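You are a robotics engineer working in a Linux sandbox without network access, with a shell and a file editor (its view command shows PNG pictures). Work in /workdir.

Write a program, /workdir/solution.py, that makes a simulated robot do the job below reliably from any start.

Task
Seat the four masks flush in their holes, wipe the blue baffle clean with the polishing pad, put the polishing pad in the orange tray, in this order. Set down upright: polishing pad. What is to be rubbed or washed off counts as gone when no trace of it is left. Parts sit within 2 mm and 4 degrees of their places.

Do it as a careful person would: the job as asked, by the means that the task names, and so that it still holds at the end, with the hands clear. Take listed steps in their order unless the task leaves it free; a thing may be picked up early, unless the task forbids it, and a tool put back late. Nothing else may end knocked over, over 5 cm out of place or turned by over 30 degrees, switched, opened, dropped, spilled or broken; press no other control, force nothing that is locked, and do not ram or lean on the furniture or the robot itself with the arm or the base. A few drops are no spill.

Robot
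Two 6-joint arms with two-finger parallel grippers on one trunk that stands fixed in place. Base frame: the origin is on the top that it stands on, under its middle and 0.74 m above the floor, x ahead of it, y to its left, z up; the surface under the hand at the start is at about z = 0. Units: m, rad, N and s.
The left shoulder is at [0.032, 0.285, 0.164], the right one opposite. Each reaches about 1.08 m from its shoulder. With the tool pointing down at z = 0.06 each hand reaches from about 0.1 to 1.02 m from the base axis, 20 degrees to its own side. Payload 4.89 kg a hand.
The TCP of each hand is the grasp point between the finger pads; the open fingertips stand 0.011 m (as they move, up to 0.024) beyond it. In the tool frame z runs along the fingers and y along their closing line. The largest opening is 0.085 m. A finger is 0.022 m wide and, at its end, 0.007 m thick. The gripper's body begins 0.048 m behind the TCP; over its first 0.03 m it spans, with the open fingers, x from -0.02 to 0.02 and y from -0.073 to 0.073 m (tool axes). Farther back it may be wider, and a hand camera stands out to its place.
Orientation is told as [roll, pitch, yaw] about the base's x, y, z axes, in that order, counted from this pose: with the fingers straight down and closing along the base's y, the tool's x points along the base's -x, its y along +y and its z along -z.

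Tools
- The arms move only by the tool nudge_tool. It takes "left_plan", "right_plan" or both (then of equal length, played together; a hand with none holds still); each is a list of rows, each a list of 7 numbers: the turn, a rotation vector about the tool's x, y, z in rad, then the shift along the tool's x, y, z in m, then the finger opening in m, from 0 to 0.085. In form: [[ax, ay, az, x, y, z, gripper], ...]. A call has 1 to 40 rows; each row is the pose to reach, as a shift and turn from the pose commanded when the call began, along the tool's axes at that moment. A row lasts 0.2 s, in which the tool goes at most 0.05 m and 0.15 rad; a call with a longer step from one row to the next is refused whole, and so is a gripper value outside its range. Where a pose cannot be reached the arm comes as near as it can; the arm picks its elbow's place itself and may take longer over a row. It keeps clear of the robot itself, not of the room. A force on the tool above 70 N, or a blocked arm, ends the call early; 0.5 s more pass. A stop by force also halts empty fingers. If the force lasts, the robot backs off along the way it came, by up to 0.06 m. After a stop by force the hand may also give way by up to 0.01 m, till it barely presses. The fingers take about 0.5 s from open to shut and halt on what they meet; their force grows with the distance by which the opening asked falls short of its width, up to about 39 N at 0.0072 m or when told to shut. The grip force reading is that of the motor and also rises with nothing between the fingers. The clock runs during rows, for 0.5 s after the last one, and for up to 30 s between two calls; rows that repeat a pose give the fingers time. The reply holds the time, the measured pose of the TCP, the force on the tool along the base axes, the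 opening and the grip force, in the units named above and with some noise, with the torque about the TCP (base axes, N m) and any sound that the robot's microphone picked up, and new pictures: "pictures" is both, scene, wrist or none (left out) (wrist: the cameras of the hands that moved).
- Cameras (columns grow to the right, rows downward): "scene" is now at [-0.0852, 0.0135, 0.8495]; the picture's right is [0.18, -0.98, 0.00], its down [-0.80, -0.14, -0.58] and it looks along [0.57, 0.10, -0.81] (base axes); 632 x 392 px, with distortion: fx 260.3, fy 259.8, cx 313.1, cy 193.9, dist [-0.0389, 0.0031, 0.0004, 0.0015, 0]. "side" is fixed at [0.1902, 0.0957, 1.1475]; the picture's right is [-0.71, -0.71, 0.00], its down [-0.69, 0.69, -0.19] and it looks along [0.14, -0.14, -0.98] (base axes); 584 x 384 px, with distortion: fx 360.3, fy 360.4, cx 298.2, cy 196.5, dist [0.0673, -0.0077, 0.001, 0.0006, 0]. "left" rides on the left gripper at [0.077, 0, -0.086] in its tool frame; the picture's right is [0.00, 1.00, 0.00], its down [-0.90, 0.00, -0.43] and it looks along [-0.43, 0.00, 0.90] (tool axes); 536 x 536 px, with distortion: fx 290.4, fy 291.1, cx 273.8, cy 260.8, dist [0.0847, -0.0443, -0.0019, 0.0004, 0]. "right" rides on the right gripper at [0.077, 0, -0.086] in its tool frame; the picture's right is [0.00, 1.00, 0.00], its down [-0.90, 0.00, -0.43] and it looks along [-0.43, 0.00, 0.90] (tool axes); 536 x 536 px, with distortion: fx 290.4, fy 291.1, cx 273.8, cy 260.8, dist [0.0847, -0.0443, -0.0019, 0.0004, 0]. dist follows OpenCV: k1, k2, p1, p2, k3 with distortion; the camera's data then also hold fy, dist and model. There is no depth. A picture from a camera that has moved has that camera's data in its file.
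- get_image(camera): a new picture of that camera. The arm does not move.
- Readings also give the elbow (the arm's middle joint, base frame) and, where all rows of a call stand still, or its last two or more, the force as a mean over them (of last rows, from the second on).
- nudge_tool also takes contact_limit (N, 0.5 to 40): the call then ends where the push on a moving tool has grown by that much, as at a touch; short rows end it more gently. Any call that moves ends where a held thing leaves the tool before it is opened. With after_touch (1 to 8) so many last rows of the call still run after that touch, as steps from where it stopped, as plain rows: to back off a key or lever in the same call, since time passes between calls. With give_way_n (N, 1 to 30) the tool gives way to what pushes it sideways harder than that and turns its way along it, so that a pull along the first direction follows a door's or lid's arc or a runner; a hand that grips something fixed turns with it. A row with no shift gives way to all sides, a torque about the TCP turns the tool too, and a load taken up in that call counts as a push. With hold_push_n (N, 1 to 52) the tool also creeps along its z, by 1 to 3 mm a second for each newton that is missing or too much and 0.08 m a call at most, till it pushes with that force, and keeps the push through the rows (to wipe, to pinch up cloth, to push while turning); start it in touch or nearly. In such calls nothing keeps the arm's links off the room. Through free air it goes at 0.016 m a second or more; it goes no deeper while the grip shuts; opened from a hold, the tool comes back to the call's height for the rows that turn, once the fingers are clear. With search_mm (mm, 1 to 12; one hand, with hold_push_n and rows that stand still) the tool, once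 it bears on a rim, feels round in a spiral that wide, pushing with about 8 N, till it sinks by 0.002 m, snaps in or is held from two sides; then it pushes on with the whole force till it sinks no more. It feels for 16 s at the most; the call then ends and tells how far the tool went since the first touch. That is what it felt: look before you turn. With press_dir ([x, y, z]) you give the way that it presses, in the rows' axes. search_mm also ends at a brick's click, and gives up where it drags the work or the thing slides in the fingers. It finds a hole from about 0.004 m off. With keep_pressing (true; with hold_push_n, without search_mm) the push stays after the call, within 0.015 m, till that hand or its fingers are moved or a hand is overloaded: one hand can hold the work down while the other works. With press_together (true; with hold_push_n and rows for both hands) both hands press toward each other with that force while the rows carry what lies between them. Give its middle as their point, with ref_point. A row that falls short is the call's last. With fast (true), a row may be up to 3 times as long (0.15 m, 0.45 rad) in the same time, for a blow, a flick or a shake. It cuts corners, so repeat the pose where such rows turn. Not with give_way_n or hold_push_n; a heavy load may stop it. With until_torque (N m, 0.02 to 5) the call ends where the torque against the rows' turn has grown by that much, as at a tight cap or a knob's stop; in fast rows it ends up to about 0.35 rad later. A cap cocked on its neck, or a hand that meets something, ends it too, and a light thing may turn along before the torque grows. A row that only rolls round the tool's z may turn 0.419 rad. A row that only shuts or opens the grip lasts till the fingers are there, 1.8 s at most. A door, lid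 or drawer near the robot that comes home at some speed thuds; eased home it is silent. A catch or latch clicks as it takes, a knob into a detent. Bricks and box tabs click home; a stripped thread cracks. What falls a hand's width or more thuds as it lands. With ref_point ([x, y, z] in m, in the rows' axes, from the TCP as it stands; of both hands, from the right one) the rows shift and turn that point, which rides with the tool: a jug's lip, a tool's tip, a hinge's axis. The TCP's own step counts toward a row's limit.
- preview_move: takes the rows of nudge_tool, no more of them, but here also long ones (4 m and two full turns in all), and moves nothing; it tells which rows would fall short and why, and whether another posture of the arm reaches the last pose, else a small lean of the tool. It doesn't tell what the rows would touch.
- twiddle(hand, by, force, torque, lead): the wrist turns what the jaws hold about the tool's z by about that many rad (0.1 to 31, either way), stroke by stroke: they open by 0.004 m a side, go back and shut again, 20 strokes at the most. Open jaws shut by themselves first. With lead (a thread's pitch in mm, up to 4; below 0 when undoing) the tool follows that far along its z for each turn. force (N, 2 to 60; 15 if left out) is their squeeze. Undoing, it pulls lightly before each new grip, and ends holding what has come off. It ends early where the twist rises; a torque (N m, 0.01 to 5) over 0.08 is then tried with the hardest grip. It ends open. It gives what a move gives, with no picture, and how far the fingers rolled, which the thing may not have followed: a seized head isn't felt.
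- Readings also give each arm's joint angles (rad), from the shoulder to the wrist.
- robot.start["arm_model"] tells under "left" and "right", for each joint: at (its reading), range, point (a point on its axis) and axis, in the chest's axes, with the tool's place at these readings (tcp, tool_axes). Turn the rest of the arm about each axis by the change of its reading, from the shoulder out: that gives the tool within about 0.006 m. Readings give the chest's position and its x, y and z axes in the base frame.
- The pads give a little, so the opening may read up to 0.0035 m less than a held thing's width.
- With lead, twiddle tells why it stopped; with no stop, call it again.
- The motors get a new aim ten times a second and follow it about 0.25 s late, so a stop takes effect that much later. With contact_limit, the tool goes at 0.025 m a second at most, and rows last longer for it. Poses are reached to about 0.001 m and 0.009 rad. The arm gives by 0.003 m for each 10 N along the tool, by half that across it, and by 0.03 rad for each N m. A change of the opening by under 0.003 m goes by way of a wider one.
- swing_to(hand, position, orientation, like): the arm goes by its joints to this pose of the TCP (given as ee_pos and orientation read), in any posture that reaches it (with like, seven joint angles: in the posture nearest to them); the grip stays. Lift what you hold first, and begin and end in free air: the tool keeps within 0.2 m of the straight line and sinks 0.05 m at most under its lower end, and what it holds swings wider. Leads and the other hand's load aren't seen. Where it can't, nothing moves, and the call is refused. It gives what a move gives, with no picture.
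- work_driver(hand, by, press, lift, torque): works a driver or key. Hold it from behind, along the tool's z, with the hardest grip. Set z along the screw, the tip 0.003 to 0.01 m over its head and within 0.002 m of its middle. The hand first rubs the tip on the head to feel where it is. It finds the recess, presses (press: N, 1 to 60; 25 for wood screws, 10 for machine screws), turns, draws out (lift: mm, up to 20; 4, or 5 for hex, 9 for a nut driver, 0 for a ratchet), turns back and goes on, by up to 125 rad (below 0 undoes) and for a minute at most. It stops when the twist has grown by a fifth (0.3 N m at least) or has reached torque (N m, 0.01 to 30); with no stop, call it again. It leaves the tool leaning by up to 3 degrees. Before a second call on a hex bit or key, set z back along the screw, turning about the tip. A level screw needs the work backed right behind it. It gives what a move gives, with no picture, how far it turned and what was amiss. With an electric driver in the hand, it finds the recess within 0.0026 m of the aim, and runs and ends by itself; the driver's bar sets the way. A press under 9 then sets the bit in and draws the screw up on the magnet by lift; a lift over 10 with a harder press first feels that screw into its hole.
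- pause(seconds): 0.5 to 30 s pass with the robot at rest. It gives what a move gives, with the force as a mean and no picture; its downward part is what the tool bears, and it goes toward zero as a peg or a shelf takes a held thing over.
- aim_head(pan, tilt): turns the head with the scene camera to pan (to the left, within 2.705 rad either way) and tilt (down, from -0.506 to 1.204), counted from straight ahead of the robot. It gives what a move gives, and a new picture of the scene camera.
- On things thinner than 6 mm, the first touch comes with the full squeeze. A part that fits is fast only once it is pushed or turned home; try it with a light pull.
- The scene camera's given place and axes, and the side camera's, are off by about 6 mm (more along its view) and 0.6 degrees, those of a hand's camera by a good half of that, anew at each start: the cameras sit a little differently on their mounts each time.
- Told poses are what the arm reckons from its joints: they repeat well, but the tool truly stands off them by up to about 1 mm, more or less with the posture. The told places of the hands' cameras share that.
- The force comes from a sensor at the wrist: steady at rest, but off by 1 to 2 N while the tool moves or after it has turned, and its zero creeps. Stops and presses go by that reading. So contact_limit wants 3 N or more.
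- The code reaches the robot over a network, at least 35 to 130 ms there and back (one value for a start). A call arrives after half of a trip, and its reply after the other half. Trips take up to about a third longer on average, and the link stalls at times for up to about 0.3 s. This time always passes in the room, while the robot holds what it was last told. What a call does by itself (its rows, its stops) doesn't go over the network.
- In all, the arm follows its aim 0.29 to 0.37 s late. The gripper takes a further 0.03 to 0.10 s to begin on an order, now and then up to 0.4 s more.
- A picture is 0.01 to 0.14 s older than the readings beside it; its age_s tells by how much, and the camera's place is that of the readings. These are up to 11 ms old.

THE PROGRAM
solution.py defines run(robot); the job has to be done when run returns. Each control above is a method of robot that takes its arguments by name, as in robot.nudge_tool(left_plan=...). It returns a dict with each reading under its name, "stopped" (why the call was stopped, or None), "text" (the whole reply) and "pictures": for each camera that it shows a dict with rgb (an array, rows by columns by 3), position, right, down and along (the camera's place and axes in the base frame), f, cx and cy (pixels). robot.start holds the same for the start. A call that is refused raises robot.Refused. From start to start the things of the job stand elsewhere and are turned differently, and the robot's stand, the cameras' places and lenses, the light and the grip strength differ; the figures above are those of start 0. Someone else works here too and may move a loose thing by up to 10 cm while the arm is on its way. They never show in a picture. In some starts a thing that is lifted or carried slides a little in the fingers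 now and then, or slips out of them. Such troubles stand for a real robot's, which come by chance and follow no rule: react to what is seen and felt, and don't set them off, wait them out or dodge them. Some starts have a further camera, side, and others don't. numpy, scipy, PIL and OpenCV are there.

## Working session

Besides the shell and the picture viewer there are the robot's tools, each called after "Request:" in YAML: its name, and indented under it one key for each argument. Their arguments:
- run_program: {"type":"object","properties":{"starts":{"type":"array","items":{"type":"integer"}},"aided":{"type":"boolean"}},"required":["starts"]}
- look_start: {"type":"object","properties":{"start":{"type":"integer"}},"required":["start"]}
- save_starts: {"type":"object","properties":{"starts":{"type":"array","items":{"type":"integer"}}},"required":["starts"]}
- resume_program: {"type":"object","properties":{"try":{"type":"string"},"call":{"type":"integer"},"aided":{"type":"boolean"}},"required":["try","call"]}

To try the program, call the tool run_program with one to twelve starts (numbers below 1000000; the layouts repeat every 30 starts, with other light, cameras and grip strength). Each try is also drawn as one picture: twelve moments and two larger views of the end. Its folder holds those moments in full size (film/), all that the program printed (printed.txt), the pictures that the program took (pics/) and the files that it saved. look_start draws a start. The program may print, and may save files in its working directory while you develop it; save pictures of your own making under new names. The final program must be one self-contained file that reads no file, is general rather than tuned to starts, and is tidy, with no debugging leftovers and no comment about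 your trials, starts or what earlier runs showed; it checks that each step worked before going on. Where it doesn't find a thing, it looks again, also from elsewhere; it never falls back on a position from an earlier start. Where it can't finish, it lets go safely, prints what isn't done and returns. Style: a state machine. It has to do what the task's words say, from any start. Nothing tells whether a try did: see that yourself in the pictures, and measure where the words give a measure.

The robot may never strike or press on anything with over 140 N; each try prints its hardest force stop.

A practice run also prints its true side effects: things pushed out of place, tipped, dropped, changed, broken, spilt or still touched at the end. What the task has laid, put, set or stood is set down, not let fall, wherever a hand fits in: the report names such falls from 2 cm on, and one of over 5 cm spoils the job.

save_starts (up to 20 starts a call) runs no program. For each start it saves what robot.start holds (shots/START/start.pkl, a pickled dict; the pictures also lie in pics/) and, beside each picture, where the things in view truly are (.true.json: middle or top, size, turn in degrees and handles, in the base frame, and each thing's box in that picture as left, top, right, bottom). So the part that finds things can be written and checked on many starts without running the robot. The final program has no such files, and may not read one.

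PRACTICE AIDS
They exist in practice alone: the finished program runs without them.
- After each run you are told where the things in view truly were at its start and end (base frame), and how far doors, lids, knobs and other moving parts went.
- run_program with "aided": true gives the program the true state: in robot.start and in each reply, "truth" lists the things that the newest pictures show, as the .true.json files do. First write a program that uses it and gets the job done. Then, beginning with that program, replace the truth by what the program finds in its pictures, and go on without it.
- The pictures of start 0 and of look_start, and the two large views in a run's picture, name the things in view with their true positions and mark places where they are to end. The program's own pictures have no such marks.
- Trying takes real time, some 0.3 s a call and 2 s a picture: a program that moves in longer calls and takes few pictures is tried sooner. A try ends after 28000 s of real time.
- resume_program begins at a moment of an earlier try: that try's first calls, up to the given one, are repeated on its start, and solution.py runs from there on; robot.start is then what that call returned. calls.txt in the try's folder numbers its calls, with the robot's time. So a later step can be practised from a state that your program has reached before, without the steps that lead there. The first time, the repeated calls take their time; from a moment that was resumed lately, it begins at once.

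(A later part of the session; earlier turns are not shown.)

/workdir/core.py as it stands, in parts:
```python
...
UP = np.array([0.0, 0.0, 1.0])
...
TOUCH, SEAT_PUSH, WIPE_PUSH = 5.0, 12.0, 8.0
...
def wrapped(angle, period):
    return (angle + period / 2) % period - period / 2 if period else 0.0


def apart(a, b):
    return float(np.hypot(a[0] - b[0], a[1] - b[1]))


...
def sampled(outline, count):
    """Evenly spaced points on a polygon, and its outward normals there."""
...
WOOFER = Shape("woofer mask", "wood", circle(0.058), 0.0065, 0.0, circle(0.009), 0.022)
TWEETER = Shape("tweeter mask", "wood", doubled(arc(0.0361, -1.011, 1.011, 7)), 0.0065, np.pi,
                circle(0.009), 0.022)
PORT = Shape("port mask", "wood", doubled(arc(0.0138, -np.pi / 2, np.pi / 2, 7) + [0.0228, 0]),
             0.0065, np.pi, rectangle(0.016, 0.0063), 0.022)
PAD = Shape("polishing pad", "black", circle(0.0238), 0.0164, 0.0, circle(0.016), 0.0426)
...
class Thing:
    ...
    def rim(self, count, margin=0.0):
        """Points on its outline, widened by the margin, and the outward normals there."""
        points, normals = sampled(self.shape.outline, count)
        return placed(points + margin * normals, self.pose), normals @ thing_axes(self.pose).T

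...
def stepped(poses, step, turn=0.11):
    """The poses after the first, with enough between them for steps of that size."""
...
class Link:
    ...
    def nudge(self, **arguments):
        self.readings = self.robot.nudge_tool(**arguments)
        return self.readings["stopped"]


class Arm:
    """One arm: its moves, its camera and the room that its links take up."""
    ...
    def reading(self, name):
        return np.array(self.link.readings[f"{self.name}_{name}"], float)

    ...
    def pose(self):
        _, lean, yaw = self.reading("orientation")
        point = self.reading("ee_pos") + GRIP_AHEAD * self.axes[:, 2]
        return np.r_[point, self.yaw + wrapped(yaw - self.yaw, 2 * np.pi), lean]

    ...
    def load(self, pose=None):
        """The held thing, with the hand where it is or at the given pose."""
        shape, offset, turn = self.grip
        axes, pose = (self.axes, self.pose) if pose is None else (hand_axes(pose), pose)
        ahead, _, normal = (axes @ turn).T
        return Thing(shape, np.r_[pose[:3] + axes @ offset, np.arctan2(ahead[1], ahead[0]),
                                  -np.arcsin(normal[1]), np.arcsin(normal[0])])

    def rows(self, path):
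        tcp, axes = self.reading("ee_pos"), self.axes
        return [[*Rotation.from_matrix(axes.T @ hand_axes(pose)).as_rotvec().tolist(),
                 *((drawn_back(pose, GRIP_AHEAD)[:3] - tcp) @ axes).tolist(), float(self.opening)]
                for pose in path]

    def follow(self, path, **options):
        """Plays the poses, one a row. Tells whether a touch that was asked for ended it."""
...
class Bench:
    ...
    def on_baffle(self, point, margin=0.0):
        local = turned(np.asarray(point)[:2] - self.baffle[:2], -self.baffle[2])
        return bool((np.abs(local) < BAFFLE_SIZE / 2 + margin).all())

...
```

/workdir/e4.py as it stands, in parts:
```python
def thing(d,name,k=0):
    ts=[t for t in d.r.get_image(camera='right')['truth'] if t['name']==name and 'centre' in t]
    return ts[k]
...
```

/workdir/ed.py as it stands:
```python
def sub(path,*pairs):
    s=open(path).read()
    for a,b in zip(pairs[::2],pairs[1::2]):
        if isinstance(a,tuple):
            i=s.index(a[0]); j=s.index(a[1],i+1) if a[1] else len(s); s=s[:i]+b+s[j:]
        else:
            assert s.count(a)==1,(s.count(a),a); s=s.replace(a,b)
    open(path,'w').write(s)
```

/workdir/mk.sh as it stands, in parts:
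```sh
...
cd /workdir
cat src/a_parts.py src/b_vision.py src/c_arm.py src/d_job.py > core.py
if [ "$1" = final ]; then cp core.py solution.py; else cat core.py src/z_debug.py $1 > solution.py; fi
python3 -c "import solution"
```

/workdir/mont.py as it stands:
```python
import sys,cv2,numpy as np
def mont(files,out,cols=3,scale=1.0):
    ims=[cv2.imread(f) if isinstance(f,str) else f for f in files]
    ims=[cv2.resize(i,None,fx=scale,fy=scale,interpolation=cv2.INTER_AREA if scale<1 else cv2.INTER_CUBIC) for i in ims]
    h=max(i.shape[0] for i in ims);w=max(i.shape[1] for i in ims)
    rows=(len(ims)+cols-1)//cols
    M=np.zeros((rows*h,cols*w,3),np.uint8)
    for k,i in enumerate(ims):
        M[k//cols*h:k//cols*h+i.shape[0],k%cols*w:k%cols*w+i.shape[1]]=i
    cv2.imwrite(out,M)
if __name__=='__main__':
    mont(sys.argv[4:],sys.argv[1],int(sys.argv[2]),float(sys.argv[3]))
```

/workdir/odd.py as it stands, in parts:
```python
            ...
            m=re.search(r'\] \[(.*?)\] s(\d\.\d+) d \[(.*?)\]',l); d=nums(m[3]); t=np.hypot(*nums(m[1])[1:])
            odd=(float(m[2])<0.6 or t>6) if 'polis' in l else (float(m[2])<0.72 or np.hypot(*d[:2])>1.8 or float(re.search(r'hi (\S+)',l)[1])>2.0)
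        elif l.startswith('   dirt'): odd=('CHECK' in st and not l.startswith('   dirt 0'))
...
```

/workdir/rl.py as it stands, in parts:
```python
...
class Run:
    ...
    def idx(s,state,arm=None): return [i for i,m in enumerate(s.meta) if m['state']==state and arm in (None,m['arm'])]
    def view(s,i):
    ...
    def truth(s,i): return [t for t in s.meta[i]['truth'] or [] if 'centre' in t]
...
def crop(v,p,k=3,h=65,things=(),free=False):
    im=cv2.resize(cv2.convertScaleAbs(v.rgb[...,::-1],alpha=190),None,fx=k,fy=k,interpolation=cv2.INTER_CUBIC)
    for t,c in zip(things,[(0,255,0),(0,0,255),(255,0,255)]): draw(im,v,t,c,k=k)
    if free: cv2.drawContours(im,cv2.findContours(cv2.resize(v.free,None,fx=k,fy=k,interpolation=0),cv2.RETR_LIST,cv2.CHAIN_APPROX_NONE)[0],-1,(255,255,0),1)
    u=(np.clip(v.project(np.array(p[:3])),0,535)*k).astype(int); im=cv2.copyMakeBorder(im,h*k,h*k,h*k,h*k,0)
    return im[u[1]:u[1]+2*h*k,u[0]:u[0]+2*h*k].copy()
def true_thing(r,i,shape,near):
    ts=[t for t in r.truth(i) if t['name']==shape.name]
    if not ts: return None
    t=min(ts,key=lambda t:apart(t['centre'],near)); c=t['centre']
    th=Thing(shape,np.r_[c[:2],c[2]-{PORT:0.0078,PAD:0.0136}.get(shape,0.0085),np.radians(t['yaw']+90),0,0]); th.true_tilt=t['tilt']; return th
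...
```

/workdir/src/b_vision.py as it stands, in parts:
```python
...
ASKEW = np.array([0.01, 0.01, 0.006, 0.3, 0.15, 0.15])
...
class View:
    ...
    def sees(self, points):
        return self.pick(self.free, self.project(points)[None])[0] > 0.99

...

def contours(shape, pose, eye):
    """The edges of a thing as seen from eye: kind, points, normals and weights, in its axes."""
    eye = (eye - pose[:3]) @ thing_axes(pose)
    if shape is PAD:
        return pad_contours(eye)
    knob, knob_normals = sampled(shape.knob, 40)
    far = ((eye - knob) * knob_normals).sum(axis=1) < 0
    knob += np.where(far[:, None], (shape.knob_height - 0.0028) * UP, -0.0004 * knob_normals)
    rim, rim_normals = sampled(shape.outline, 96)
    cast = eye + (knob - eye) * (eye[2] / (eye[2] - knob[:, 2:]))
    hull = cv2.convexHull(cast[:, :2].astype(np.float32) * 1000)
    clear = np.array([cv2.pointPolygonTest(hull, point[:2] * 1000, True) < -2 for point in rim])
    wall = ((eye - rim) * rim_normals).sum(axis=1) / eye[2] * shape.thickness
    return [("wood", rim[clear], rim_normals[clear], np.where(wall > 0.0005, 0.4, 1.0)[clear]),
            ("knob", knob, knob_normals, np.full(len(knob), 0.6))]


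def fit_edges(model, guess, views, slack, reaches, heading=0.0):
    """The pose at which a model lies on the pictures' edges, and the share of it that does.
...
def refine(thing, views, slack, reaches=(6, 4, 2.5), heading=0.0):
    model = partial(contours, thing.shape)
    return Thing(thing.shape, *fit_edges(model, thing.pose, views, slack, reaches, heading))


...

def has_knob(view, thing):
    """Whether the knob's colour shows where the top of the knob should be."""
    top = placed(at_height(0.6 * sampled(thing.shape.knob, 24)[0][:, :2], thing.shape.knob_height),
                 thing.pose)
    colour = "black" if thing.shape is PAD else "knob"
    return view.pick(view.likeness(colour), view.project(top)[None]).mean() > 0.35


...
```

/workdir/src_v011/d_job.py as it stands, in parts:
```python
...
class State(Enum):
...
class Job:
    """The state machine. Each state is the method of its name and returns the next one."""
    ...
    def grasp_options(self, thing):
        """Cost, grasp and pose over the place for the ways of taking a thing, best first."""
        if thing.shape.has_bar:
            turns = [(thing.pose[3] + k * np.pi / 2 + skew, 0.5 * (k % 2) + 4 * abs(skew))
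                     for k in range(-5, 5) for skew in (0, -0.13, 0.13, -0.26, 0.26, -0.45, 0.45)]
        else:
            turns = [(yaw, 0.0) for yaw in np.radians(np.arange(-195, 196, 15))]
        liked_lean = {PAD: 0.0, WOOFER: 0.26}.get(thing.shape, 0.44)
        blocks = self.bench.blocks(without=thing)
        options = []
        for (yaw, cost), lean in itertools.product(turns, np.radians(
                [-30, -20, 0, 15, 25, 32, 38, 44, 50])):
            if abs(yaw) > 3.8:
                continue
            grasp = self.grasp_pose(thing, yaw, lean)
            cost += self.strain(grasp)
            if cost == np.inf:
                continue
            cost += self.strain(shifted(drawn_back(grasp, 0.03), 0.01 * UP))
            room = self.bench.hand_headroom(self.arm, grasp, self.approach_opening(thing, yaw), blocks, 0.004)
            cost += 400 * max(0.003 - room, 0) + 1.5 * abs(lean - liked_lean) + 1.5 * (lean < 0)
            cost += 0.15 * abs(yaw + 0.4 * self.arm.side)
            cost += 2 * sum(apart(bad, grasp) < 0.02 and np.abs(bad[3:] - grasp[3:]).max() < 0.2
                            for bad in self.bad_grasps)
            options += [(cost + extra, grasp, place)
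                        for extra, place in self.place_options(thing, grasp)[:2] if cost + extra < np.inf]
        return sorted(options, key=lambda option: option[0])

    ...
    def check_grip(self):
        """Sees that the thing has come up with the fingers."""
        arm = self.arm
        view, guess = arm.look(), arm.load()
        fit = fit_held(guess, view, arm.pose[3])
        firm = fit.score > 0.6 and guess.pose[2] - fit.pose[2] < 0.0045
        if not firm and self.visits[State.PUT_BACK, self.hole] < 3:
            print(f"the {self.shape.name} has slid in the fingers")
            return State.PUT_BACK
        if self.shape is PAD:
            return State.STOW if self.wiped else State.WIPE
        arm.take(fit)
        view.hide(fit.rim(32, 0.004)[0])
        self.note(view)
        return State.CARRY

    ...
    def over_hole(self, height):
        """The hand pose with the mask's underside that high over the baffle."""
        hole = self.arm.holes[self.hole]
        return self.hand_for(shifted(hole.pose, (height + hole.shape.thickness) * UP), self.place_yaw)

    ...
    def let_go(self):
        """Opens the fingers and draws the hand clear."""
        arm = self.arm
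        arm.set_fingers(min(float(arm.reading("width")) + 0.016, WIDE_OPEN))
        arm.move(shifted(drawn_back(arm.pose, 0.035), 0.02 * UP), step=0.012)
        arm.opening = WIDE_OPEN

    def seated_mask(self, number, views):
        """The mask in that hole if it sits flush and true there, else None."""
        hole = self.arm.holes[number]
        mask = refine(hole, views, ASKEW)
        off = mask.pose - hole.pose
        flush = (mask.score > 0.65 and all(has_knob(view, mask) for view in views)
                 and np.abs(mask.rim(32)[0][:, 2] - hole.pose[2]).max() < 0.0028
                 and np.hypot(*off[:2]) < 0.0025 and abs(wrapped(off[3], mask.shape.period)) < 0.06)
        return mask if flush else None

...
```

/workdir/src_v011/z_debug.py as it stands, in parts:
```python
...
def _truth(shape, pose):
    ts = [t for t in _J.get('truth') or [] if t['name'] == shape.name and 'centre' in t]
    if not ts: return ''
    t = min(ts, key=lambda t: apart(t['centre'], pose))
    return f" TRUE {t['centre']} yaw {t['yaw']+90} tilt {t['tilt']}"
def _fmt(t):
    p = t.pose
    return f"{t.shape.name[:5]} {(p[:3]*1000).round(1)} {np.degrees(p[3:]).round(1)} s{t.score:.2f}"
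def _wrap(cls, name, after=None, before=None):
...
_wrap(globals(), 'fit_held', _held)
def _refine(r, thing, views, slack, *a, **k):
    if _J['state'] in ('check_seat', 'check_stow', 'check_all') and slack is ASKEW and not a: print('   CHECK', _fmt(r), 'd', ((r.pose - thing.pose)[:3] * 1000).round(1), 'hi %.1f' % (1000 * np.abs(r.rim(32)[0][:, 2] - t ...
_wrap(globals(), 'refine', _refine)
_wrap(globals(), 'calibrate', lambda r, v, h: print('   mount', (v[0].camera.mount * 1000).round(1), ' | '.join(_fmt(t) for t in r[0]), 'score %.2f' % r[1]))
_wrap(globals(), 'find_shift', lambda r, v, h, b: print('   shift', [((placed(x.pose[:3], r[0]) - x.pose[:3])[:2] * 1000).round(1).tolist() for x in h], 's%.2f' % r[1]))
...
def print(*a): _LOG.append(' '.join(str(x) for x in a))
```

```bash
cd /workdir && python3 - <<'EOF'
from ed import sub
sub('src/b_vision.py','def contours(shape, pose, eye):','def contours(shape, pose, eye, swell=0.0):',
'''    rim, rim_normals = sampled(shape.outline, 96)
''','''    rim, rim_normals = sampled(shape.outline, 96)
    rim += swell * rim_normals
''',
'''def has_knob(view, thing):''','''def fit_seated(hole, views):
    """A mask in its hole, where the thin gap round it may blur its edge outward."""
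    fits = [fit_edges(partial(contours, hole.shape, swell=swell), hole.pose, views, ASKEW, (6, 4, 2.5))
            for swell in (0.0, 0.00025, 0.0005, 0.00075)]
    return Thing(hole.shape, *max(fits, key=lambda fit: fit[1]))


def has_knob(view, thing):''')
sub('src/d_job.py','mask = refine(hole, views, ASKEW)','mask = fit_seated(hole, views)',
'0.5 * (k % 2) + 4','1.2 * (k % 2) + 4','44, 50]','44, 50, 56]',
'''        firm = fit.score > 0.6 and guess.pose[2] - fit.pose[2] < 0.0045
''','''        off = fit.pose - guess.pose
        firm = fit.score > 0.6 and off[2] > -0.0045 and np.hypot(*off[4:]) < 0.12
''')
sub('src/z_debug.py',("def _refine(","_wrap(globals(), 'calibrate'"),
'''def _seated(r, thing, views):
    print('   CHECK', _fmt(r), 'd', ((r.pose - thing.pose)[:3] * 1000).round(1), 'hi %.1f' % (1000 * np.abs(r.rim(32)[0][:, 2] - thing.pose[2]).max()), _truth(r.shape, r.pose))
_wrap(globals(), 'fit_seated', _seated)
_wrap(globals(), 'refine', lambda r, t, v, *a, **k: len(v) > 1 and _seated(r, t, v))
''')
EOF
cat > src/x_misplace.py <<'EOF'


# ======== practice: masks let go off their holes on purpose
_seat = Job.seat
def _bad_seat(job):
    if 'rng' not in _J: _J['rng'] = np.random.default_rng(int(abs(job.link.robot.start['left_ee_pos'][0]) * 1e4))
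    rng = _J['rng']; arm = job.arm
    if job.visits[State.SEAT, job.hole] > 3: return _seat(job)
    a = rng.uniform(0, 7); d = rng.choice([.0016, .002, .003, .005, .012]); yaw = rng.choice([0, 0, .1, -.1]) * bool(job.shape.period)
    print(f'   MISPLACE {d} dir {np.degrees(a):.0f} yaw {yaw}')
    off = np.r_[d * np.cos(a), d * np.sin(a), 0, yaw, 0]
    over, home = job.over_hole(0.002) + off, job.over_hole(-0.009) + off
    arm.follow([over, over, *stepped([over, home], 0.001)], contact_limit=TOUCH)
    job.let_go()
    return State.CHECK_SEAT
Job.seat = _bad_seat
MOST_VISITS = 20
EOF
./mk.sh src/x_misplace.py
```

```text
(no output)
```

Request:
run_program:
  starts: [1,13,18]
  aided: true

```text
start 1: the program ran to its end; ended at 588 s after 276 calls; force stops 0; side effects: none; picture: runs/012_start1/film.png
truly, at the start (base frame, m): woofer mask middle [0.211, 0.387, 0.014], turned -95.0 degrees; woofer mask middle [0.462, 0.364, 0.014], turned -83.0 degrees; tweeter mask middle [0.199, -0.26, 0.014], turned -49.0 degrees; port mask middle [0.237, -0.369, 0.013], turned -98.0 degrees; polishing pad middle [0.369, -0.239, 0.03], turned -86.0 degrees; blue baffle middle [0.302, 0.035, 0.014], turned -90.0 degrees; orange tray top [0.365, -0.37, 0.004], turned -90.0 degrees; leaflet middle [0.556, -0.005, 0.133], turned -85.0 degrees; notebook middle [0.6, -0.435, 0.007], turned -6.0 degrees; orange tray middle [0.365, -0.37, 0.009], turned -90.0 degrees
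truly, at the end (base frame, m): woofer mask middle [0.33, -0.049, 0.031], turned -96.0 degrees; woofer mask middle [0.331, 0.161, 0.031], turned -85.0 degrees; tweeter mask middle [0.331, 0.056, 0.031], turned -89.0 degrees; port mask middle [0.329, -0.141, 0.03], turned -91.0 degrees; polishing pad middle [0.364, -0.366, 0.034], turned -86.0 degrees; blue baffle middle [0.302, 0.034, 0.014], turned -90.0 degrees; orange tray top [0.365, -0.37, 0.004], turned -90.0 degrees; orange tray middle [0.365, -0.37, 0.009], turned -90.0 degrees; notebook middle [0.6, -0.435, 0.007], turned -6.0 degrees
Done: masks seated, baffle clean, pad upright in the tray.

start 13: the program ran to its end; ended at 547 s after 285 calls; force stops 0; side effects: none; picture: runs/012_start13/film.png
truly, at the start (base frame, m): woofer mask middle [0.243, 0.383, 0.014], turned -108.0 degrees; woofer mask middle [0.447, 0.374, 0.014], turned -128.0 degrees; tweeter mask middle [0.226, -0.256, 0.014], turned -53.0 degrees; port mask middle [0.253, -0.394, 0.013], turned -104.0 degrees; polishing pad middle [0.361, -0.27, 0.03], turned -94.0 degrees; blue baffle middle [0.302, 0.035, 0.014], turned -90.0 degrees; orange tray top [0.365, -0.37, 0.004], turned -90.0 degrees; leaflet middle [0.554, -0.075, 0.133], turned -89.0 degrees; notebook middle [0.6, -0.435, 0.007], turned -6.0 degrees; orange tray middle [0.365, -0.37, 0.009], turned -90.0 degrees
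truly, at the end (base frame, m): woofer mask middle [0.33, -0.049, 0.031], turned -107.0 degrees; woofer mask middle [0.33, 0.163, 0.031], turned -130.0 degrees; tweeter mask middle [0.33, 0.057, 0.031], turned -89.0 degrees; port mask middle [0.33, -0.14, 0.03], turned -89.0 degrees; polishing pad middle [0.363, -0.368, 0.034], turned -94.0 degrees; blue baffle middle [0.302, 0.035, 0.014], turned -90.0 degrees; orange tray top [0.365, -0.37, 0.004], turned -90.0 degrees; orange tray middle [0.365, -0.37, 0.009], turned -90.0 degrees; pen pot middle [0.61, 0.535, 0.049], turned -90.0 degrees; notebook middle [0.6, -0.435, 0.007], turned -6.0 degrees; leaflet middle [0.554, -0.075, 0.133], turned -89.0 degrees
Done: masks seated, baffle clean, pad upright in the tray.

start 18: the program ran to its end; ended at 665 s after 354 calls; force stops 0; side effects: none; picture: runs/012_start18/film.png
truly, at the start (base frame, m): woofer mask middle [0.204, 0.363, 0.014], turned -70.0 degrees; woofer mask middle [0.394, 0.367, 0.014], turned -114.0 degrees; tweeter mask middle [0.24, -0.255, 0.014], turned -55.0 degrees; port mask middle [0.139, -0.275, 0.013], turned -90.0 degrees; polishing pad middle [0.418, -0.253, 0.03], turned -85.0 degrees; blue baffle middle [0.302, 0.035, 0.014], turned -90.0 degrees; orange tray top [0.365, -0.37, 0.004], turned -90.0 degrees; notebook middle [0.6, -0.435, 0.007], turned -6.0 degrees; orange tray middle [0.365, -0.37, 0.009], turned -90.0 degrees; leaflet middle [0.559, -0.009, 0.133], turned -90.0 degrees
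truly, at the end (base frame, m): woofer mask middle [0.329, -0.049, 0.031], turned -74.0 degrees; woofer mask middle [0.33, 0.162, 0.031], turned -113.0 degrees; tweeter mask middle [0.33, 0.056, 0.031], turned -89.0 degrees; port mask middle [0.329, -0.141, 0.03], turned -90.0 degrees; polishing pad middle [0.365, -0.368, 0.034], turned -84.0 degrees; blue baffle middle [0.302, 0.035, 0.014], turned -90.0 degrees; orange tray top [0.365, -0.37, 0.004], turned -90.0 degrees; orange tray middle [0.365, -0.37, 0.009], turned -90.0 degrees; pen pot middle [0.61, 0.535, 0.049], turned -90.0 degrees; notebook middle [0.6, -0.435, 0.007], turned -6.0 degrees
Done: masks seated, baffle clean, pad upright in the tray.
```

```bash
cd /workdir && python3 odd.py 012 | grep -v " CHECK \|does not sit" ; grep -h "shift \|  open" runs/012*/log.txt | tr -s ' \n' ' ' | cut -c1-1500; echo; cat > t9.py <<'EOF'
from rl import *
import collections
S=collections.defaultdict(list)
for d in sorted(glob.glob('runs/01[012]*')):
    r=Run(d); I=r.idx('check_seat')
    sets=[('seat',I[k:k+2],r.meta[I[k]]['hole']) for k in range(0,len(I),2)]+[('all',r.idx('check_all')[:3],h) for h in range(4)]
    for kind,ii,h in sets:
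        vs=[r.view(i) for i in ii]; hole=r.job.arm.holes[h]; vs=[v for v in vs if v.sees(hole.pose[None,:3]+.024*UP)[0]]
        f=fit_seated(hole,vs); t=true_thing(r,ii[1],hole.shape,hole.pose); off=f.pose-hole.pose
        z=(f.rim(32)[0][:,2]-hole.pose[2])*1e3; good=t.true_tilt<1 and t.pose[2]<.0238
        row=[f.score,np.hypot(*off[:2])*1e3,off[2]*1e3,z.max(),z.min(),np.ptp(z),abs(np.degrees(wrapped(off[3],hole.shape.period)))]
        S[kind,hole.shape.name[:4],bool(good)].append(row)
        if not good: print(d[5:],hole.shape.name[:4],np.round(row,2),t.true_tilt,t.pose[2].round(4))
for k,a in sorted(S.items()):
    if k[2]: a=np.array(a); print(k,len(a),a.min(0).round(2),a.max(0).round(2))
EOF
python3 t9.py
```

```text
== 012_start1
[170s c84 v31] GRIP left grip: the fingers did not shut on the woofer mask
[400s c197 v68] SEAT right the tweeter mask bears on the rim; feeling for the hole
== 012_start13
== 012_start18
[135s c65 v23] CHECK_GRIP left  held woofe [325.7 -38.1 41.2] [-4.5 0.4 1.2] s0.96 d [0.9 1.1 0.5] [ 2.3 -2. -4. ] TRUE [0.327, -0.039, 0.05] yaw 20.0 tilt 2
[235s c133 v48] GRIP left grip: the fingers did not shut on the woofer mask
[525s c296 v103] SEAT right the port mask bears on the rim; feeling for the hole
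 shift [[-0.1, -0.4], [-0.3, -0.4], [-0.2, -0.4], [-0.4, -0.4]] s0.84 open False shift [[-0.1, -0.3], [-0.2, -0.3], [-0.2, -0.3], [-0.3, -0.3]] s0.97 open True shift [[0.1, -0.5], [0.2, -0.5], [0.2, -0.5], [0.2, -0.5]] s0.91 open False shift [[0.3, -0.5], [0.4, -0.5], [0.3, -0.5], [0.4, -0.5]] s0.89 open False shift [[0.4, -0.3], [0.5, -0.3], [0.4, -0.3], [0.5, -0.3]] s0.91 open False shift [[-0.3, -0.0], [-0.4, -0.0], [-0.4, -0.0], [-0.3, -0.0]] s0.85 open False shift [[0.1, 0.2], [0.0, 0.2], [0.1, 0.2], [0.1, 0.2]] s0.90 open False shift [[-0.0, -0.1], [0.1, -0.1], [0.0, -0.1], [-0.1, -0.1]] s0.87 open False shift [[-0.1, 0.1], [0.0, 0.1], [-0.0, 0.1], [-0.1, 0.1]] s0.85 open False shift [[-0.2, -0.2], [-0.2, -0.2], [-0.2, -0.2], [-0.2, -0.2]] s0.90 open False shift [[-0.1, -0.3], [-0.1, -0.3], [-0.1, -0.3], [-0.2, -0.3]] s0.86 open False shift [[-0.4, -0.1], [-0.2, -0.1], [-0.3, -0.1], [-0.5, -0.1]] s0.89 open False shift [[-0.2, -0.1], [-0.1, -0.1], [-0.2, -0.1], [-0.2, -0.1]] s0.87 open False shift [[-0.2, -0.2], [-0.1, -0.2], [-0.2, -0.2], [-0.2, -0.2]] s0.99 open True shift [[-0.3, -0.1], [-0.1, -0.1], [-0.2, -0.1], [-0.3, -0.1]] s0.88 open False shift [[0.1, 0.2], [0.1, 0.2], [0.1, 0.2], [0.1, 0.2]] s0.91 open False shift [[0.3, -0.1], [0.2, -0.1], [0.2, -0.1], [0.3, -0.1]] s0.89 open False shift [[0.2, 0.0], [0.1, 0.0], [0.1, 0.0], [0.2, 0.0]] s0.91 open False 

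012_start1 woof [ 0.46  2.59  3.8   7.65 -0.04  7.69  0.  ] 4 0.0265
012_start1 twee [0.53 0.38 2.05 3.31 0.79 2.51 0.03] 9 0.0265
012_start1 twee [ 0.4   0.79  0.49  1.24 -0.25  1.49  0.32] 12 0.0285
012_start1 twee [0.93 3.8  4.56 8.91 0.21 8.7  6.84] 8 0.0265
012_start13 woof [ 0.43  1.13  1.14  3.21 -0.93  4.13  0.  ] 8 0.0275
012_start13 woof [ 0.98  2.94  3.39  7.47 -0.7   8.17  0.  ] 4 0.0265
012_start13 woof [ 0.92  3.4   4.02  8.16 -0.11  8.27  0.  ] 4 0.0265
012_start13 woof [ 0.44  1.    0.99  2.34 -0.36  2.71  0.  ] 8 0.0275
012_start13 twee [ 0.39  1.23  1.02  3.13 -1.1   4.23  0.54] 0 0.0285
012_start18 woof [ 0.39  1.15  1.39  4.09 -1.31  5.41  0.  ] 7 0.0275
012_start18 woof [0.97 1.81 4.07 7.97 0.18 7.79 0.  ] 4 0.0255
012_start18 woof [ 0.98  3.01  3.49  7.44 -0.45  7.9   0.  ] 4 0.0265
012_start18 woof [0.49 3.51 4.96 5.33 4.6  0.73 0.  ] 4 0.0265
012_start18 port [ 0.58  0.82  0.    0.28 -0.27  0.54  1.26] 7 0.0262
012_start18 port [0.79 5.03 6.89 7.14 6.64 0.49 6.29] 0 0.0282
012_start18 port [ 0.52  0.75  1.2   2.58 -0.19  2.78  0.12] 0 0.0282
('all', 'port', True) 18 [ 0.76  0.26 -1.73 -1.04 -2.41  0.45  0.06] [ 0.86  1.82  0.94  1.97 -0.1   2.74  1.02]
('all', 'twee', True) 18 [ 0.9   0.14 -1.29 -1.17 -1.41  0.21  0.03] [0.98 1.04 0.69 1.21 0.17 1.04 1.81]
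('all', 'woof', True) 36 [ 0.9   0.16 -0.95 -0.7  -1.35  0.07  0.  ] [0.97 1.58 0.8  1.6  0.5  2.39 0.  ]
('seat', 'port', True) 18 [ 0.74  0.14 -1.48 -1.07 -1.89  0.09  0.02] [0.92 1.92 0.42 0.77 0.2  0.82 0.74]
('seat', 'twee', True) 18 [ 0.82  0.21 -1.49 -1.32 -1.65  0.11  0.07] [0.95 1.42 0.71 0.99 0.62 1.33 1.42]
('seat', 'woof', True) 37 [ 0.78  0.03 -1.23 -0.92 -1.54  0.12  0.  ] [0.98 1.24 2.29 3.8  0.78 3.03 0.  ]
```

```bash
cd /workdir && python3 - <<'EOF'
from ed import sub
sub('src/d_job.py',
('''                 and np.abs(mask.rim(32)''','''        return mask if flush'''),
'''                 and abs(off[2]) < 0.0028 and mask.rim(32)[0][:, 2].max() < hole.pose[2] + 0.0045
                 and np.hypot(*off[:2]) < 0.003 and abs(wrapped(off[3], mask.shape.period)) < 0.06)
''')
sub('odd.py','[1])>2.0)','[1])>2.5)')
EOF
cat > src/x_drop.py <<'EOF'


# ======== practice: things let fall on the way on purpose
_follow = Arm.follow
DROPS = {WOOFER: 2, TWEETER: 2, PORT: 2, PAD: 2}
def _bad_follow(arm, path, **options):
    job = _J['job']
    if 'rng' not in _J: _J['rng'] = np.random.default_rng(int(abs(job.link.robot.start['left_ee_pos'][0]) * 1e4)); _J['drops'] = Counter()
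    rng = _J['rng']; path = list(path)
    if arm.grip and 'contact_limit' in options and _J['state'] in ('carry', 'wipe', 'stow') and apart(path[0], path[-1]) > 0.1 and _J['drops'][job.hole, _J['state']] < DROPS[job.shape]:
        _J['drops'][job.hole, _J['state']] += 1
        path = list(stepped([arm.pose, *path], 0.008))
        r = job.shape.radius
        edge = [k for k, p in enumerate(path) if job.bench.on_baffle(p, r) and not job.bench.on_baffle(p, -0.005)]
        k = int(rng.choice(edge)) if edge and rng.random() < 0.6 else int(rng.integers(1, len(path)))
        _follow(arm, path[:k + 1], **options)
        print('DROP', _fmt(arm.load()))
        arm.opening = float(arm.reading('width')) + 0.004
        arm.link.nudge(**{arm.name + '_plan': arm.rows([path[k]] * 4)})
        arm.opening = 0.0
        _follow(arm, [path[k]] * 3)
        path = path[k:]
    return _follow(arm, path, **options)
Arm.follow = _bad_follow
MOST_VISITS = 16
EOF
./mk.sh src/x_drop.py
```

```text
(no output)
```

Request:
run_program:
  starts: [2,3,6,7]
  aided: true

```text
start 2: the program ran to its end; ended at 676 s after 324 calls; force stops 0; side effects: none; picture: runs/013_start2/film.png
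truly, at the start (base frame, m): woofer mask middle [0.188, 0.361, 0.014], turned -90.0 degrees; woofer mask middle [0.538, 0.321, 0.014], turned -111.0 degrees; tweeter mask middle [0.225, -0.252, 0.014], turned -57.0 degrees; port mask middle [0.118, -0.241, 0.013], turned -85.0 degrees; polishing pad middle [0.397, -0.259, 0.03], turned -103.0 degrees; blue baffle middle [0.302, 0.035, 0.014], turned -90.0 degrees; orange tray top [0.365, -0.37, 0.004], turned -90.0 degrees; notebook middle [0.6, -0.435, 0.007], turned -6.0 degrees; orange tray middle [0.365, -0.37, 0.009], turned -90.0 degrees; leaflet middle [0.567, -0.077, 0.133], turned -92.0 degrees
truly, at the end (base frame, m): woofer mask middle [0.33, -0.049, 0.031], turned -90.0 degrees; woofer mask middle [0.331, 0.162, 0.031], turned -103.0 degrees; tweeter mask middle [0.33, 0.057, 0.031], turned -90.0 degrees; port mask middle [0.33, -0.14, 0.03], turned -90.0 degrees; polishing pad middle [0.362, -0.369, 0.034], turned -105.0 degrees; blue baffle middle [0.302, 0.034, 0.014], turned -90.0 degrees; orange tray top [0.365, -0.37, 0.004], turned -90.0 degrees; orange tray middle [0.365, -0.37, 0.009], turned -90.0 degrees; pen pot middle [0.61, 0.535, 0.049], turned -90.0 degrees; notebook middle [0.6, -0.435, 0.007], turned -6.0 degrees
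Done: masks seated, baffle clean, pad upright in the tray.

start 3: the program ran to its end; ended at 360 s after 188 calls; force stops 0; side effects: none; picture: runs/013_start3/film.png
truly, at the start (base frame, m): woofer mask middle [0.191, 0.346, 0.014], turned -75.0 degrees; woofer mask middle [0.357, 0.347, 0.014], turned -89.0 degrees; tweeter mask middle [0.271, -0.252, 0.014], turned -53.0 degrees; port mask middle [0.138, -0.245, 0.013], turned -139.0 degrees; polishing pad middle [0.388, -0.253, 0.03], turned -117.0 degrees; blue baffle middle [0.302, 0.035, 0.014], turned -90.0 degrees; orange tray top [0.365, -0.37, 0.004], turned -90.0 degrees; leaflet middle [0.593, 0.066, 0.133], turned -94.0 degrees; notebook middle [0.6, -0.435, 0.007], turned -6.0 degrees; orange tray middle [0.365, -0.37, 0.009], turned -90.0 degrees
truly, at the end (base frame, m): woofer mask middle [0.33, -0.048, 0.031], turned -75.0 degrees; woofer mask middle [0.303, 0.27, 0.03], turned -83.0 degrees; tweeter mask middle [0.271, -0.252, 0.014], turned -53.0 degrees; port mask middle [0.138, -0.245, 0.013], turned -139.0 degrees; polishing pad middle [0.388, -0.253, 0.03], turned -117.0 degrees; blue baffle middle [0.302, 0.035, 0.014], turned -90.0 degrees; orange tray top [0.365, -0.37, 0.004], turned -90.0 degrees; orange tray middle [0.365, -0.37, 0.009], turned -90.0 degrees; pen pot middle [0.61, 0.535, 0.049], turned -90.0 degrees; notebook middle [0.6, -0.435, 0.007], turned -6.0 degrees
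Not done: a woofer mask is not seated; a tweeter mask is not seated; a port mask is not seated; the baffle is not wiped clean; the pad is not upright in the tray

start 6: the program ran to its end; ended at 1284 s after 681 calls; force stops 0; side effects: mk pad was dropped, not set down; polishing pad was let fall 5 cm into its place; picture: runs/013_start6/film.png
truly, at the start (base frame, m): woofer mask middle [0.214, 0.371, 0.014], turned -62.0 degrees; woofer mask middle [0.469, 0.378, 0.014], turned -79.0 degrees; tweeter mask middle [0.24, -0.255, 0.014], turned -55.0 degrees; port mask middle [0.212, -0.392, 0.013], turned -100.0 degrees; polishing pad middle [0.333, -0.256, 0.03], turned -91.0 degrees; blue baffle middle [0.302, 0.035, 0.014], turned -90.0 degrees; orange tray top [0.365, -0.37, 0.004], turned -90.0 degrees; leaflet middle [0.541, 0.0, 0.133], turned -89.0 degrees; notebook middle [0.6, -0.435, 0.007], turned -6.0 degrees; orange tray middle [0.365, -0.37, 0.009], turned -90.0 degrees; pen pot middle [0.61, 0.535, 0.049], turned -90.0 degrees
truly, at the end (base frame, m): woofer mask middle [0.331, -0.049, 0.031], turned -62.0 degrees; woofer mask middle [0.331, 0.162, 0.031], turned -77.0 degrees; tweeter mask middle [0.33, 0.056, 0.031], turned -89.0 degrees; port mask middle [0.331, -0.141, 0.03], turned -89.0 degrees; polishing pad middle [0.297, -0.272, 0.022], turned 125.0 degrees; blue baffle middle [0.302, 0.034, 0.014], turned -90.0 degrees; orange tray top [0.365, -0.37, 0.004], turned -90.0 degrees; orange tray middle [0.365, -0.37, 0.009], turned -90.0 degrees; pen pot middle [0.61, 0.535, 0.049], turned -90.0 degrees; notebook middle [0.6, -0.435, 0.007], turned -6.0 degrees
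Not done: the baffle is not wiped clean; the pad is not upright in the tray

start 7: the program ran to its end; ended at 784 s after 376 calls; force stops 0; side effects: none; picture: runs/013_start7/film.png
truly, at the start (base frame, m): woofer mask middle [0.256, 0.359, 0.014], turned -109.0 degrees; woofer mask middle [0.439, 0.343, 0.014], turned -117.0 degrees; tweeter mask middle [0.19, -0.251, 0.014], turned -80.0 degrees; port mask middle [0.239, -0.403, 0.013], turned -111.0 degrees; polishing pad middle [0.356, -0.26, 0.03], turned -90.0 degrees; blue baffle middle [0.302, 0.035, 0.014], turned -90.0 degrees; orange tray top [0.365, -0.37, 0.004], turned -90.0 degrees; leaflet middle [0.574, 0.031, 0.133], turned -87.0 degrees; notebook middle [0.6, -0.435, 0.007], turned -6.0 degrees; orange tray middle [0.365, -0.37, 0.009], turned -90.0 degrees
truly, at the end (base frame, m): woofer mask middle [0.33, 0.164, 0.031], turned -102.0 degrees; woofer mask middle [0.331, -0.047, 0.031], turned -134.0 degrees; tweeter mask middle [0.33, 0.057, 0.031], turned -89.0 degrees; port mask middle [0.248, -0.22, 0.01], turned 67.0 degrees; polishing pad middle [0.356, -0.26, 0.03], turned -90.0 degrees; blue baffle middle [0.302, 0.035, 0.014], turned -90.0 degrees; orange tray top [0.365, -0.37, 0.004], turned -90.0 degrees; orange tray middle [0.365, -0.37, 0.009], turned -90.0 degrees; pen pot middle [0.61, 0.535, 0.049], turned -90.0 degrees; notebook middle [0.6, -0.435, 0.007], turned -6.0 degrees
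Not done: a port mask is not seated; the baffle is not wiped clean; the pad is not upright in the tray
```

```bash
cd /workdir && python3 odd.py 013 | grep -v "has left the fingers" | cut -c1-190 | awk '{k=$0; sub(/^\[[^]]*\]/,"",k); if(k!=p) print; p=k}' | head -90
```

```text
== 013_start2
[79s c43 v16] CARRY left DROP woofe [241.6 -40. 40.3] [0.6 0.1 0.1] s1.00
[106s c48 v16] ALIGN left  held woofe [327.8 -45.1 29.3] [ 0.4 -0.6 -0.4] s0.92 d [ -0.8 2.2 -11.2] [-0.2 -0.8 -0.5] TRUE [0.329, -0.046, 0.037] yaw 0.0 tilt 0
[142s c69 v23] CARRY left DROP woofe [515.4 322.3 19.3] [-0.3 0.1 0. ] s1.00
[142s c69 v23] CARRY left carry: the woofer mask met something on its way
[202s c91 v27] CARRY left DROP woofe [324.1 271.8 40.2] [-0.2 0.1 0.1] s1.00
[250s c110 v31] CHECK_GRIP left  held woofe [319.9 286.1 31.6] [ 4. -0.9 -2.2] s0.84 d [-1.9 -0.6 -1.8] [4.8 2. 4.1] TRUE [0.321, 0.287, 0.04] yaw -14.0 tilt 3
[296s c134 v39] CARRY right DROP tweet [ 231.2 -170.8 40.6] [24.2 -0.1 0.2] s1.00
[318s c139 v39] ALIGN right  held tweet [330.1 57. 31.3] [ 0.2 -0.2 -1.6] s0.93 d [ 0. 0. -10.7] [-0.1 -0.1 -1.6] TRUE [0.331, 0.056, 0.039] yaw 0.0 tilt 0
[342s c155 v45] GRIP right grip: the fingers did not shut on the port mask
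[358s c163 v46] CHECK_SEAT right  CHECK port [ 329. -140.2 25.5] [-0.3 -0.9 -2.2] s0.64 d [-1. -0.6 1.9] hi 3.3 TRUE [0.08, -0.285, 0.013] yaw 15.0 tilt 0
[358s c163 v46] CHECK_SEAT right the port mask does not sit flush
[368s c169 v49] CHECK_SEAT right  CHECK port [ 329.7 -139.7 26.3] [-0.4 -5.7 -0.2] s0.66 d [-0.3 -0.2 2.7] hi 4.1 TRUE [0.08, -0.285, 0.013] yaw 15.0 tilt 0
[368s c169 v49] CHECK_SEAT right the port mask does not sit flush
[397s c185 v55] CARRY right DROP port [ 167.7 -206.4 40.7] [6.8 0.5 0.6] s1.00
[436s c205 v60] CARRY right DROP port [ 172.3 -203. 30.6] [4.9 0. 0.4] s1.00
[451s c215 v62] CHECK_SEAT right  CHECK port [ 329.8 -139.9 25.4] [-0.3 -5.5 0.2] s0.67 d [-0.2 -0.3 1.8] hi 3.2 TRUE [0.172, -0.208, 0.013] yaw -2.0 tilt 0
[451s c215 v62] CHECK_SEAT right the port mask does not sit flush
[488s c235 v70] SEAT right the port mask bears on the rim; feeling for the hole
[515s c253 v75] WIPE right DROP polis [ 332.4 -187.2 63.3] [-0.1 0.5 0.1] s1.00
[515s c253 v75] WIPE right wipe: the polishing pad met something on its way
[557s c275 v79] WIPE right DROP polis [ 337.9 -192.4 51. ] [-0.1 -0. -0. ] s1.00
[633s c303 v85] STOW right DROP polis [ 277.3 -177.9 51.6] [-0. -0.2 -0.1] s1.00
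== 013_start3
[80s c43 v16] CARRY left DROP woofe [217.7 148.6 41.4] [ 0.2 -0.5 -0.3] s1.00
[106s c48 v16] ALIGN left  held woofe [329.9 -47.7 31.3] [ 1. -0.7 -0.7] s0.89 d [ 0.3 0. -10.4] [ 0.8 -0.8 -0.8] TRUE [0.331, -0.049, 0.039] yaw 16.0 tilt 0
[137s c67 v22] CARRY left DROP woofe [312.6 274.4 40.3] [ 0.4 -0. -0. ] s1.00
[179s c86 v26] CHECK_GRIP left  held woofe [311.5 282.5 32.8] [ 3.6 -1.3 -2.1] s0.85 d [-1.6 -0.3 -2. ] [3.8 2.3 4.5] TRUE [0.313, 0.283, 0.04] yaw 5.0 tilt 3
[179s c87 v27] CARRY left DROP woofe [301.5 264.1 43.1] [ 3.6 -1.3 -2.1] s1.00
[197s c97 v29] CHECK_SEAT left  CHECK woofe [329.8 162.2 24.3] [3.7 1.1 0.9] s0.60 d [ 0.3 -0.4 1.4] hi 2.8 TRUE [0.303, 0.27, 0.03] yaw 7.0 tilt 17
[197s c97 v29] CHECK_SEAT left the woofer mask does not sit flush
[208s c103 v32] CHECK_SEAT left  CHECK woofe [331.7 162.2 25.2] [-0.4 0.3 3.6] s0.57 d [ 2.2 -0.4 2.3] hi 6.0 TRUE [0.303, 0.27, 0.03] yaw 7.0 tilt 17
[208s c103 v32] CHECK_SEAT left the woofer mask does not sit flush
[219s c109 v35] CHECK_SEAT left  CHECK woofe [331.7 161.6 25.4] [1.7 1.3 4. ] s0.56 d [ 2.2 -1. 2.5] hi 6.7 TRUE [0.303, 0.27, 0.03] yaw 7.0 tilt 17
[219s c109 v35] CHECK_SEAT left the woofer mask does not sit flush
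[229s c115 v38] CHECK_SEAT left  CHECK woofe [329.8 162.3 24.5] [1.9 0.4 0.8] s0.63 d [ 0.3 -0.3 1.5] hi 2.4 TRUE [0.303, 0.27, 0.03] yaw 7.0 tilt 17
[229s c115 v38] CHECK_SEAT left the woofer mask does not sit flush
[240s c121 v41] CHECK_SEAT left  CHECK woofe [330.3 162. 24.2] [-1.3 0.8 1.4] s0.60 d [ 0.7 -0.6 1.3] hi 3.0 TRUE [0.303, 0.27, 0.03] yaw 7.0 tilt 17
[240s c121 v41] CHECK_SEAT left the woofer mask does not sit flush
[250s c127 v44] CHECK_SEAT left  CHECK woofe [331.6 161.8 25.3] [-0.8 1.3 4.1] s0.58 d [ 2. -0.8 2.4] hi 6.8 TRUE [0.303, 0.27, 0.03] yaw 7.0 tilt 17
[250s c127 v44] CHECK_SEAT left the woofer mask does not sit flush
[261s c133 v47] CHECK_SEAT left  CHECK woofe [330.5 162.3 23.9] [4.1 0.4 1.9] s0.58 d [ 0.9 -0.3 1. ] hi 3.0 TRUE [0.303, 0.27, 0.03] yaw 7.0 tilt 17
[261s c133 v47] CHECK_SEAT left the woofer mask does not sit flush
[271s c139 v50] CHECK_SEAT left  CHECK woofe [328.2 161.9 24.1] [ 1.7 1.6 -2.4] s0.56 d [-1.4 -0.7 1.1] hi 4.1 TRUE [0.303, 0.27, 0.03] yaw 7.0 tilt 17
[271s c139 v50] CHECK_SEAT left the woofer mask does not sit flush
[282s c145 v53] CHECK_SEAT left  CHECK woofe [330.4 162.4 24.3] [2.3 0.3 1.7] s0.57 d [ 0.8 -0.2 1.3] hi 3.1 TRUE [0.303, 0.27, 0.03] yaw 7.0 tilt 17
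[282s c145 v53] CHECK_SEAT left the woofer mask does not sit flush
[293s c151 v56] CHECK_SEAT left  CHECK woofe [330.9 162.2 24.6] [3.3 0.6 2.5] s0.59 d [ 1.3 -0.4 1.7] hi 4.3 TRUE [0.303, 0.27, 0.03] yaw 7.0 tilt 17
[293s c151 v56] CHECK_SEAT left the woofer mask does not sit flush
[303s c157 v59] CHECK_SEAT left  CHECK woofe [327.4 161.2 24.9] [ 2. 2.9 -3.4] s0.55 d [-2.1 -1.4 2. ] hi 6.5 TRUE [0.303, 0.27, 0.03] yaw 7.0 tilt 17
[303s c157 v59] CHECK_SEAT left the woofer mask does not sit flush
[313s c163 v62] CHECK_SEAT left  CHECK woofe [331.5 162.2 24.7] [0.5 0.6 3.7] s0.57 d [ 2. -0.4 1.8] hi 5.6 TRUE [0.303, 0.27, 0.03] yaw 7.0 tilt 17
[313s c163 v62] CHECK_SEAT left the woofer mask does not sit flush
[324s c169 v65] CHECK_SEAT left  CHECK woofe [330.7 162. 24.6] [2.9 0.6 2.5] s0.58 d [ 1.2 -0.5 1.7] hi 4.2 TRUE [0.303, 0.27, 0.03] yaw 7.0 tilt 17
[324s c169 v65] CHECK_SEAT left the woofer mask does not sit flush
[335s c175 v68] CHECK_SEAT left  CHECK woofe [331.3 162.3 25.7] [-1. 0.5 3.4] s0.56 d [ 1.7 -0.3 2.7] hi 6.2 TRUE [0.303, 0.27, 0.03] yaw 7.0 tilt 17
[335s c175 v68] CHECK_SEAT left the woofer mask does not sit flush
[346s c181 v71] CHECK_SEAT left  CHECK woofe [330.6 162.2 24. ] [0.9 0.6 1.8] s0.58 d [ 1.1 -0.4 1.1] hi 3.0 TRUE [0.303, 0.27, 0.03] yaw 7.0 tilt 17
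[346s c181 v71] CHECK_SEAT left the woofer mask does not sit flush
[353s c185 v73] GIVE_UP left Not done: a woofer mask is not seated; a tweeter mask is not seated; a port mask is not seated; the baffle is not wiped clean; the pad is not upright in the tray
== 013_start6
[80s c43 v16] CARRY left DROP woofe [219.1 295.3 40. ] [ 0.2 -0. -0. ] s1.00
[122s c62 v20] CHECK_GRIP left  held woofe [221.6 299.5 32.4] [ 7. -10.9 -10.9] s0.87 d [-0.3 -1.1 1.6] [ 5.7 -4.8 -4.5] TRUE [0.222, 0.301, 0.04] yaw 27.0 tilt 14
[122s c63 v21] CARRY left DROP woofe [232.9 133.1 49.1] [ 7.4 -6.1 -5.6] s1.00
[213s c105 v33] CARRY left DROP woofe [369.6 377.7 19.7] [ 0.3 -0.1 -0.1] s1.00
[213s c105 v33] CARRY left carry: the woofer mask met something on its way
[269s c127 v37] CARRY left DROP woofe [313.5 287.6 41. ] [ 0.1 -0.4 -0.1] s1.00
[363s c170 v49] CARRY right DROP tweet [308.5 56.9 42.5] [ 0. -0.6 0.2] s1.00
[363s c170 v49] CARRY right carry: the tweeter mask met something on its way
[387s c176 v49] PUT_BACK right put_back: the tweeter mask met something on its way
[435s c196 v53] CARRY right DROP tweet [ 247.5 -198.4 40.6] [33.8 0. -0. ] s1.00
[475s c215 v57] CHECK_GRIP right  held tweet [ 253.9 -212.1 31.4] [ 42.8 8.6 -16.2] s0.90 d [ 0.7 1.8 -0. ] [ 1.7 4.3 -7.2] TRUE [0.252, -0.214, 0.039] yaw 43.0 tilt 19
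[475s c215 v57] CHECK_GRIP right the tweeter mask has slid in the fingers
[498s c228 v60] CHECK_GRIP right  held tweet [ 261.1 -213.7 26. ] [55.6 7.7 -8.5] s0.86 d [ 0.9 3.1 -1.5] [ 9.5 8.3 -8.1] TRUE [0.261, -0.215, 0.034] yaw 56.0 tilt 12
[548s c251 v68] CARRY right DROP port [ 243.8 -147. 41.5] [179.5 0.2 -0.1] s1.00
[567s c255 v68] ALIGN right  held port [ 328.5 -139.2 29.9] [-179.7 0.2 -0.2] s0.92 d [ -1.2 -0. -12.7] [ 0.2 -0. -0.2] TRUE [0.329, -0.139, 0.037] yaw 0.0 tilt 0
[569s c258 v70] SEAT right the port mask bears on the rim; feeling for the hole
[603s c276 v75] WIPE right DROP polis [ 292.5 -186.3 70.1] [0. 0. 0.1] s1.00
[620s c286 v77] LOCATE right locate: the polishing pad is not to be seen
[667s c314 v90] LOCATE left locate: the polishing pad is not to be seen
[714s c342 v103] LOCATE right locate: the polishing pad is not to be seen
[761s c370 v116] LOCATE left locate: the polishing pad is not to be seen
[803s c396 v128] SURVEY right the baffle has shifted
[808s c398 v129] LOCATE right locate: the polishing pad is not to be seen
[854s c426 v142] LOCATE left locate: the polishing pad is not to be seen
[901s c454 v155] LOCATE right locate: the polishing pad is not to be seen
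[947s c482 v168] LOCATE left locate: the polishing pad is not to be seen
[994s c510 v181] LOCATE right locate: the polishing pad is not to be seen
[1041s c538 v194] LOCATE left locate: the polishing pad is not to be seen
[1088s c566 v207] LOCATE right locate: the polishing pad is not to be seen
```

```bash
cd /workdir && python3 odd.py 013_start7 | grep -v "has left the fingers" | cut -c1-170 | grep -i -m8 "port"; cat > t6.py <<'EOF'
from rl import *
ims=[]
for d,i in (('013_start2',46),('013_start3',29),('011_start1',50)):
    r=Run(d); v=r.view(i); h=r.job.arm.holes[r.job.hole]; ims.append(crop(v,h.pose,k=2,h=112))
r=Run('013_start3'); v=r.view(28); ims.append(crop(v,[.303,.24,.02],k=2,h=112))
r=Run('013_start6'); v=r.view(75); ims.append(crop(v,[.297,-.272,.02],k=4,h=56))
r=Run('013_start7'); i=r.idx('recover')[-1]; v=r.view(i); ims.append(crop(v,[.248,-.22,.01],k=4,h=56)); print([t for t in r.truth(i) if 'port' in t['name']])
print([t for t in Run('013_start6').truth(75) if 'pad' in t['name']])
mont(ims,'v/a.png',3,1)
EOF
python3 t6.py
```

```text
[555s c269 v76] CARRY right DROP port [ 244.3 -198.3 39.8] [175.2 0. 0.1] s1.00
[776s c373 v125] GIVE_UP right Not done: a port mask is not seated; the baffle is not wiped clean; the pad is not upright in the tray
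[{'name': 'port mask', 'centre': [0.248, -0.22, 0.01], 'size': [0.027, 0.072, 0.027], 'yaw': 67.0, 'tilt': 111, 'foot_top_z': [-0.007, 0.028]}]
[{'name': 'polishing pad', 'centre': [0.297, -0.272, 0.022], 'size': [0.054, 0.054, 0.06], 'yaw': 125.0, 'tilt': 103, 'foot_top_z': [-0.014, 0.059]}]
```

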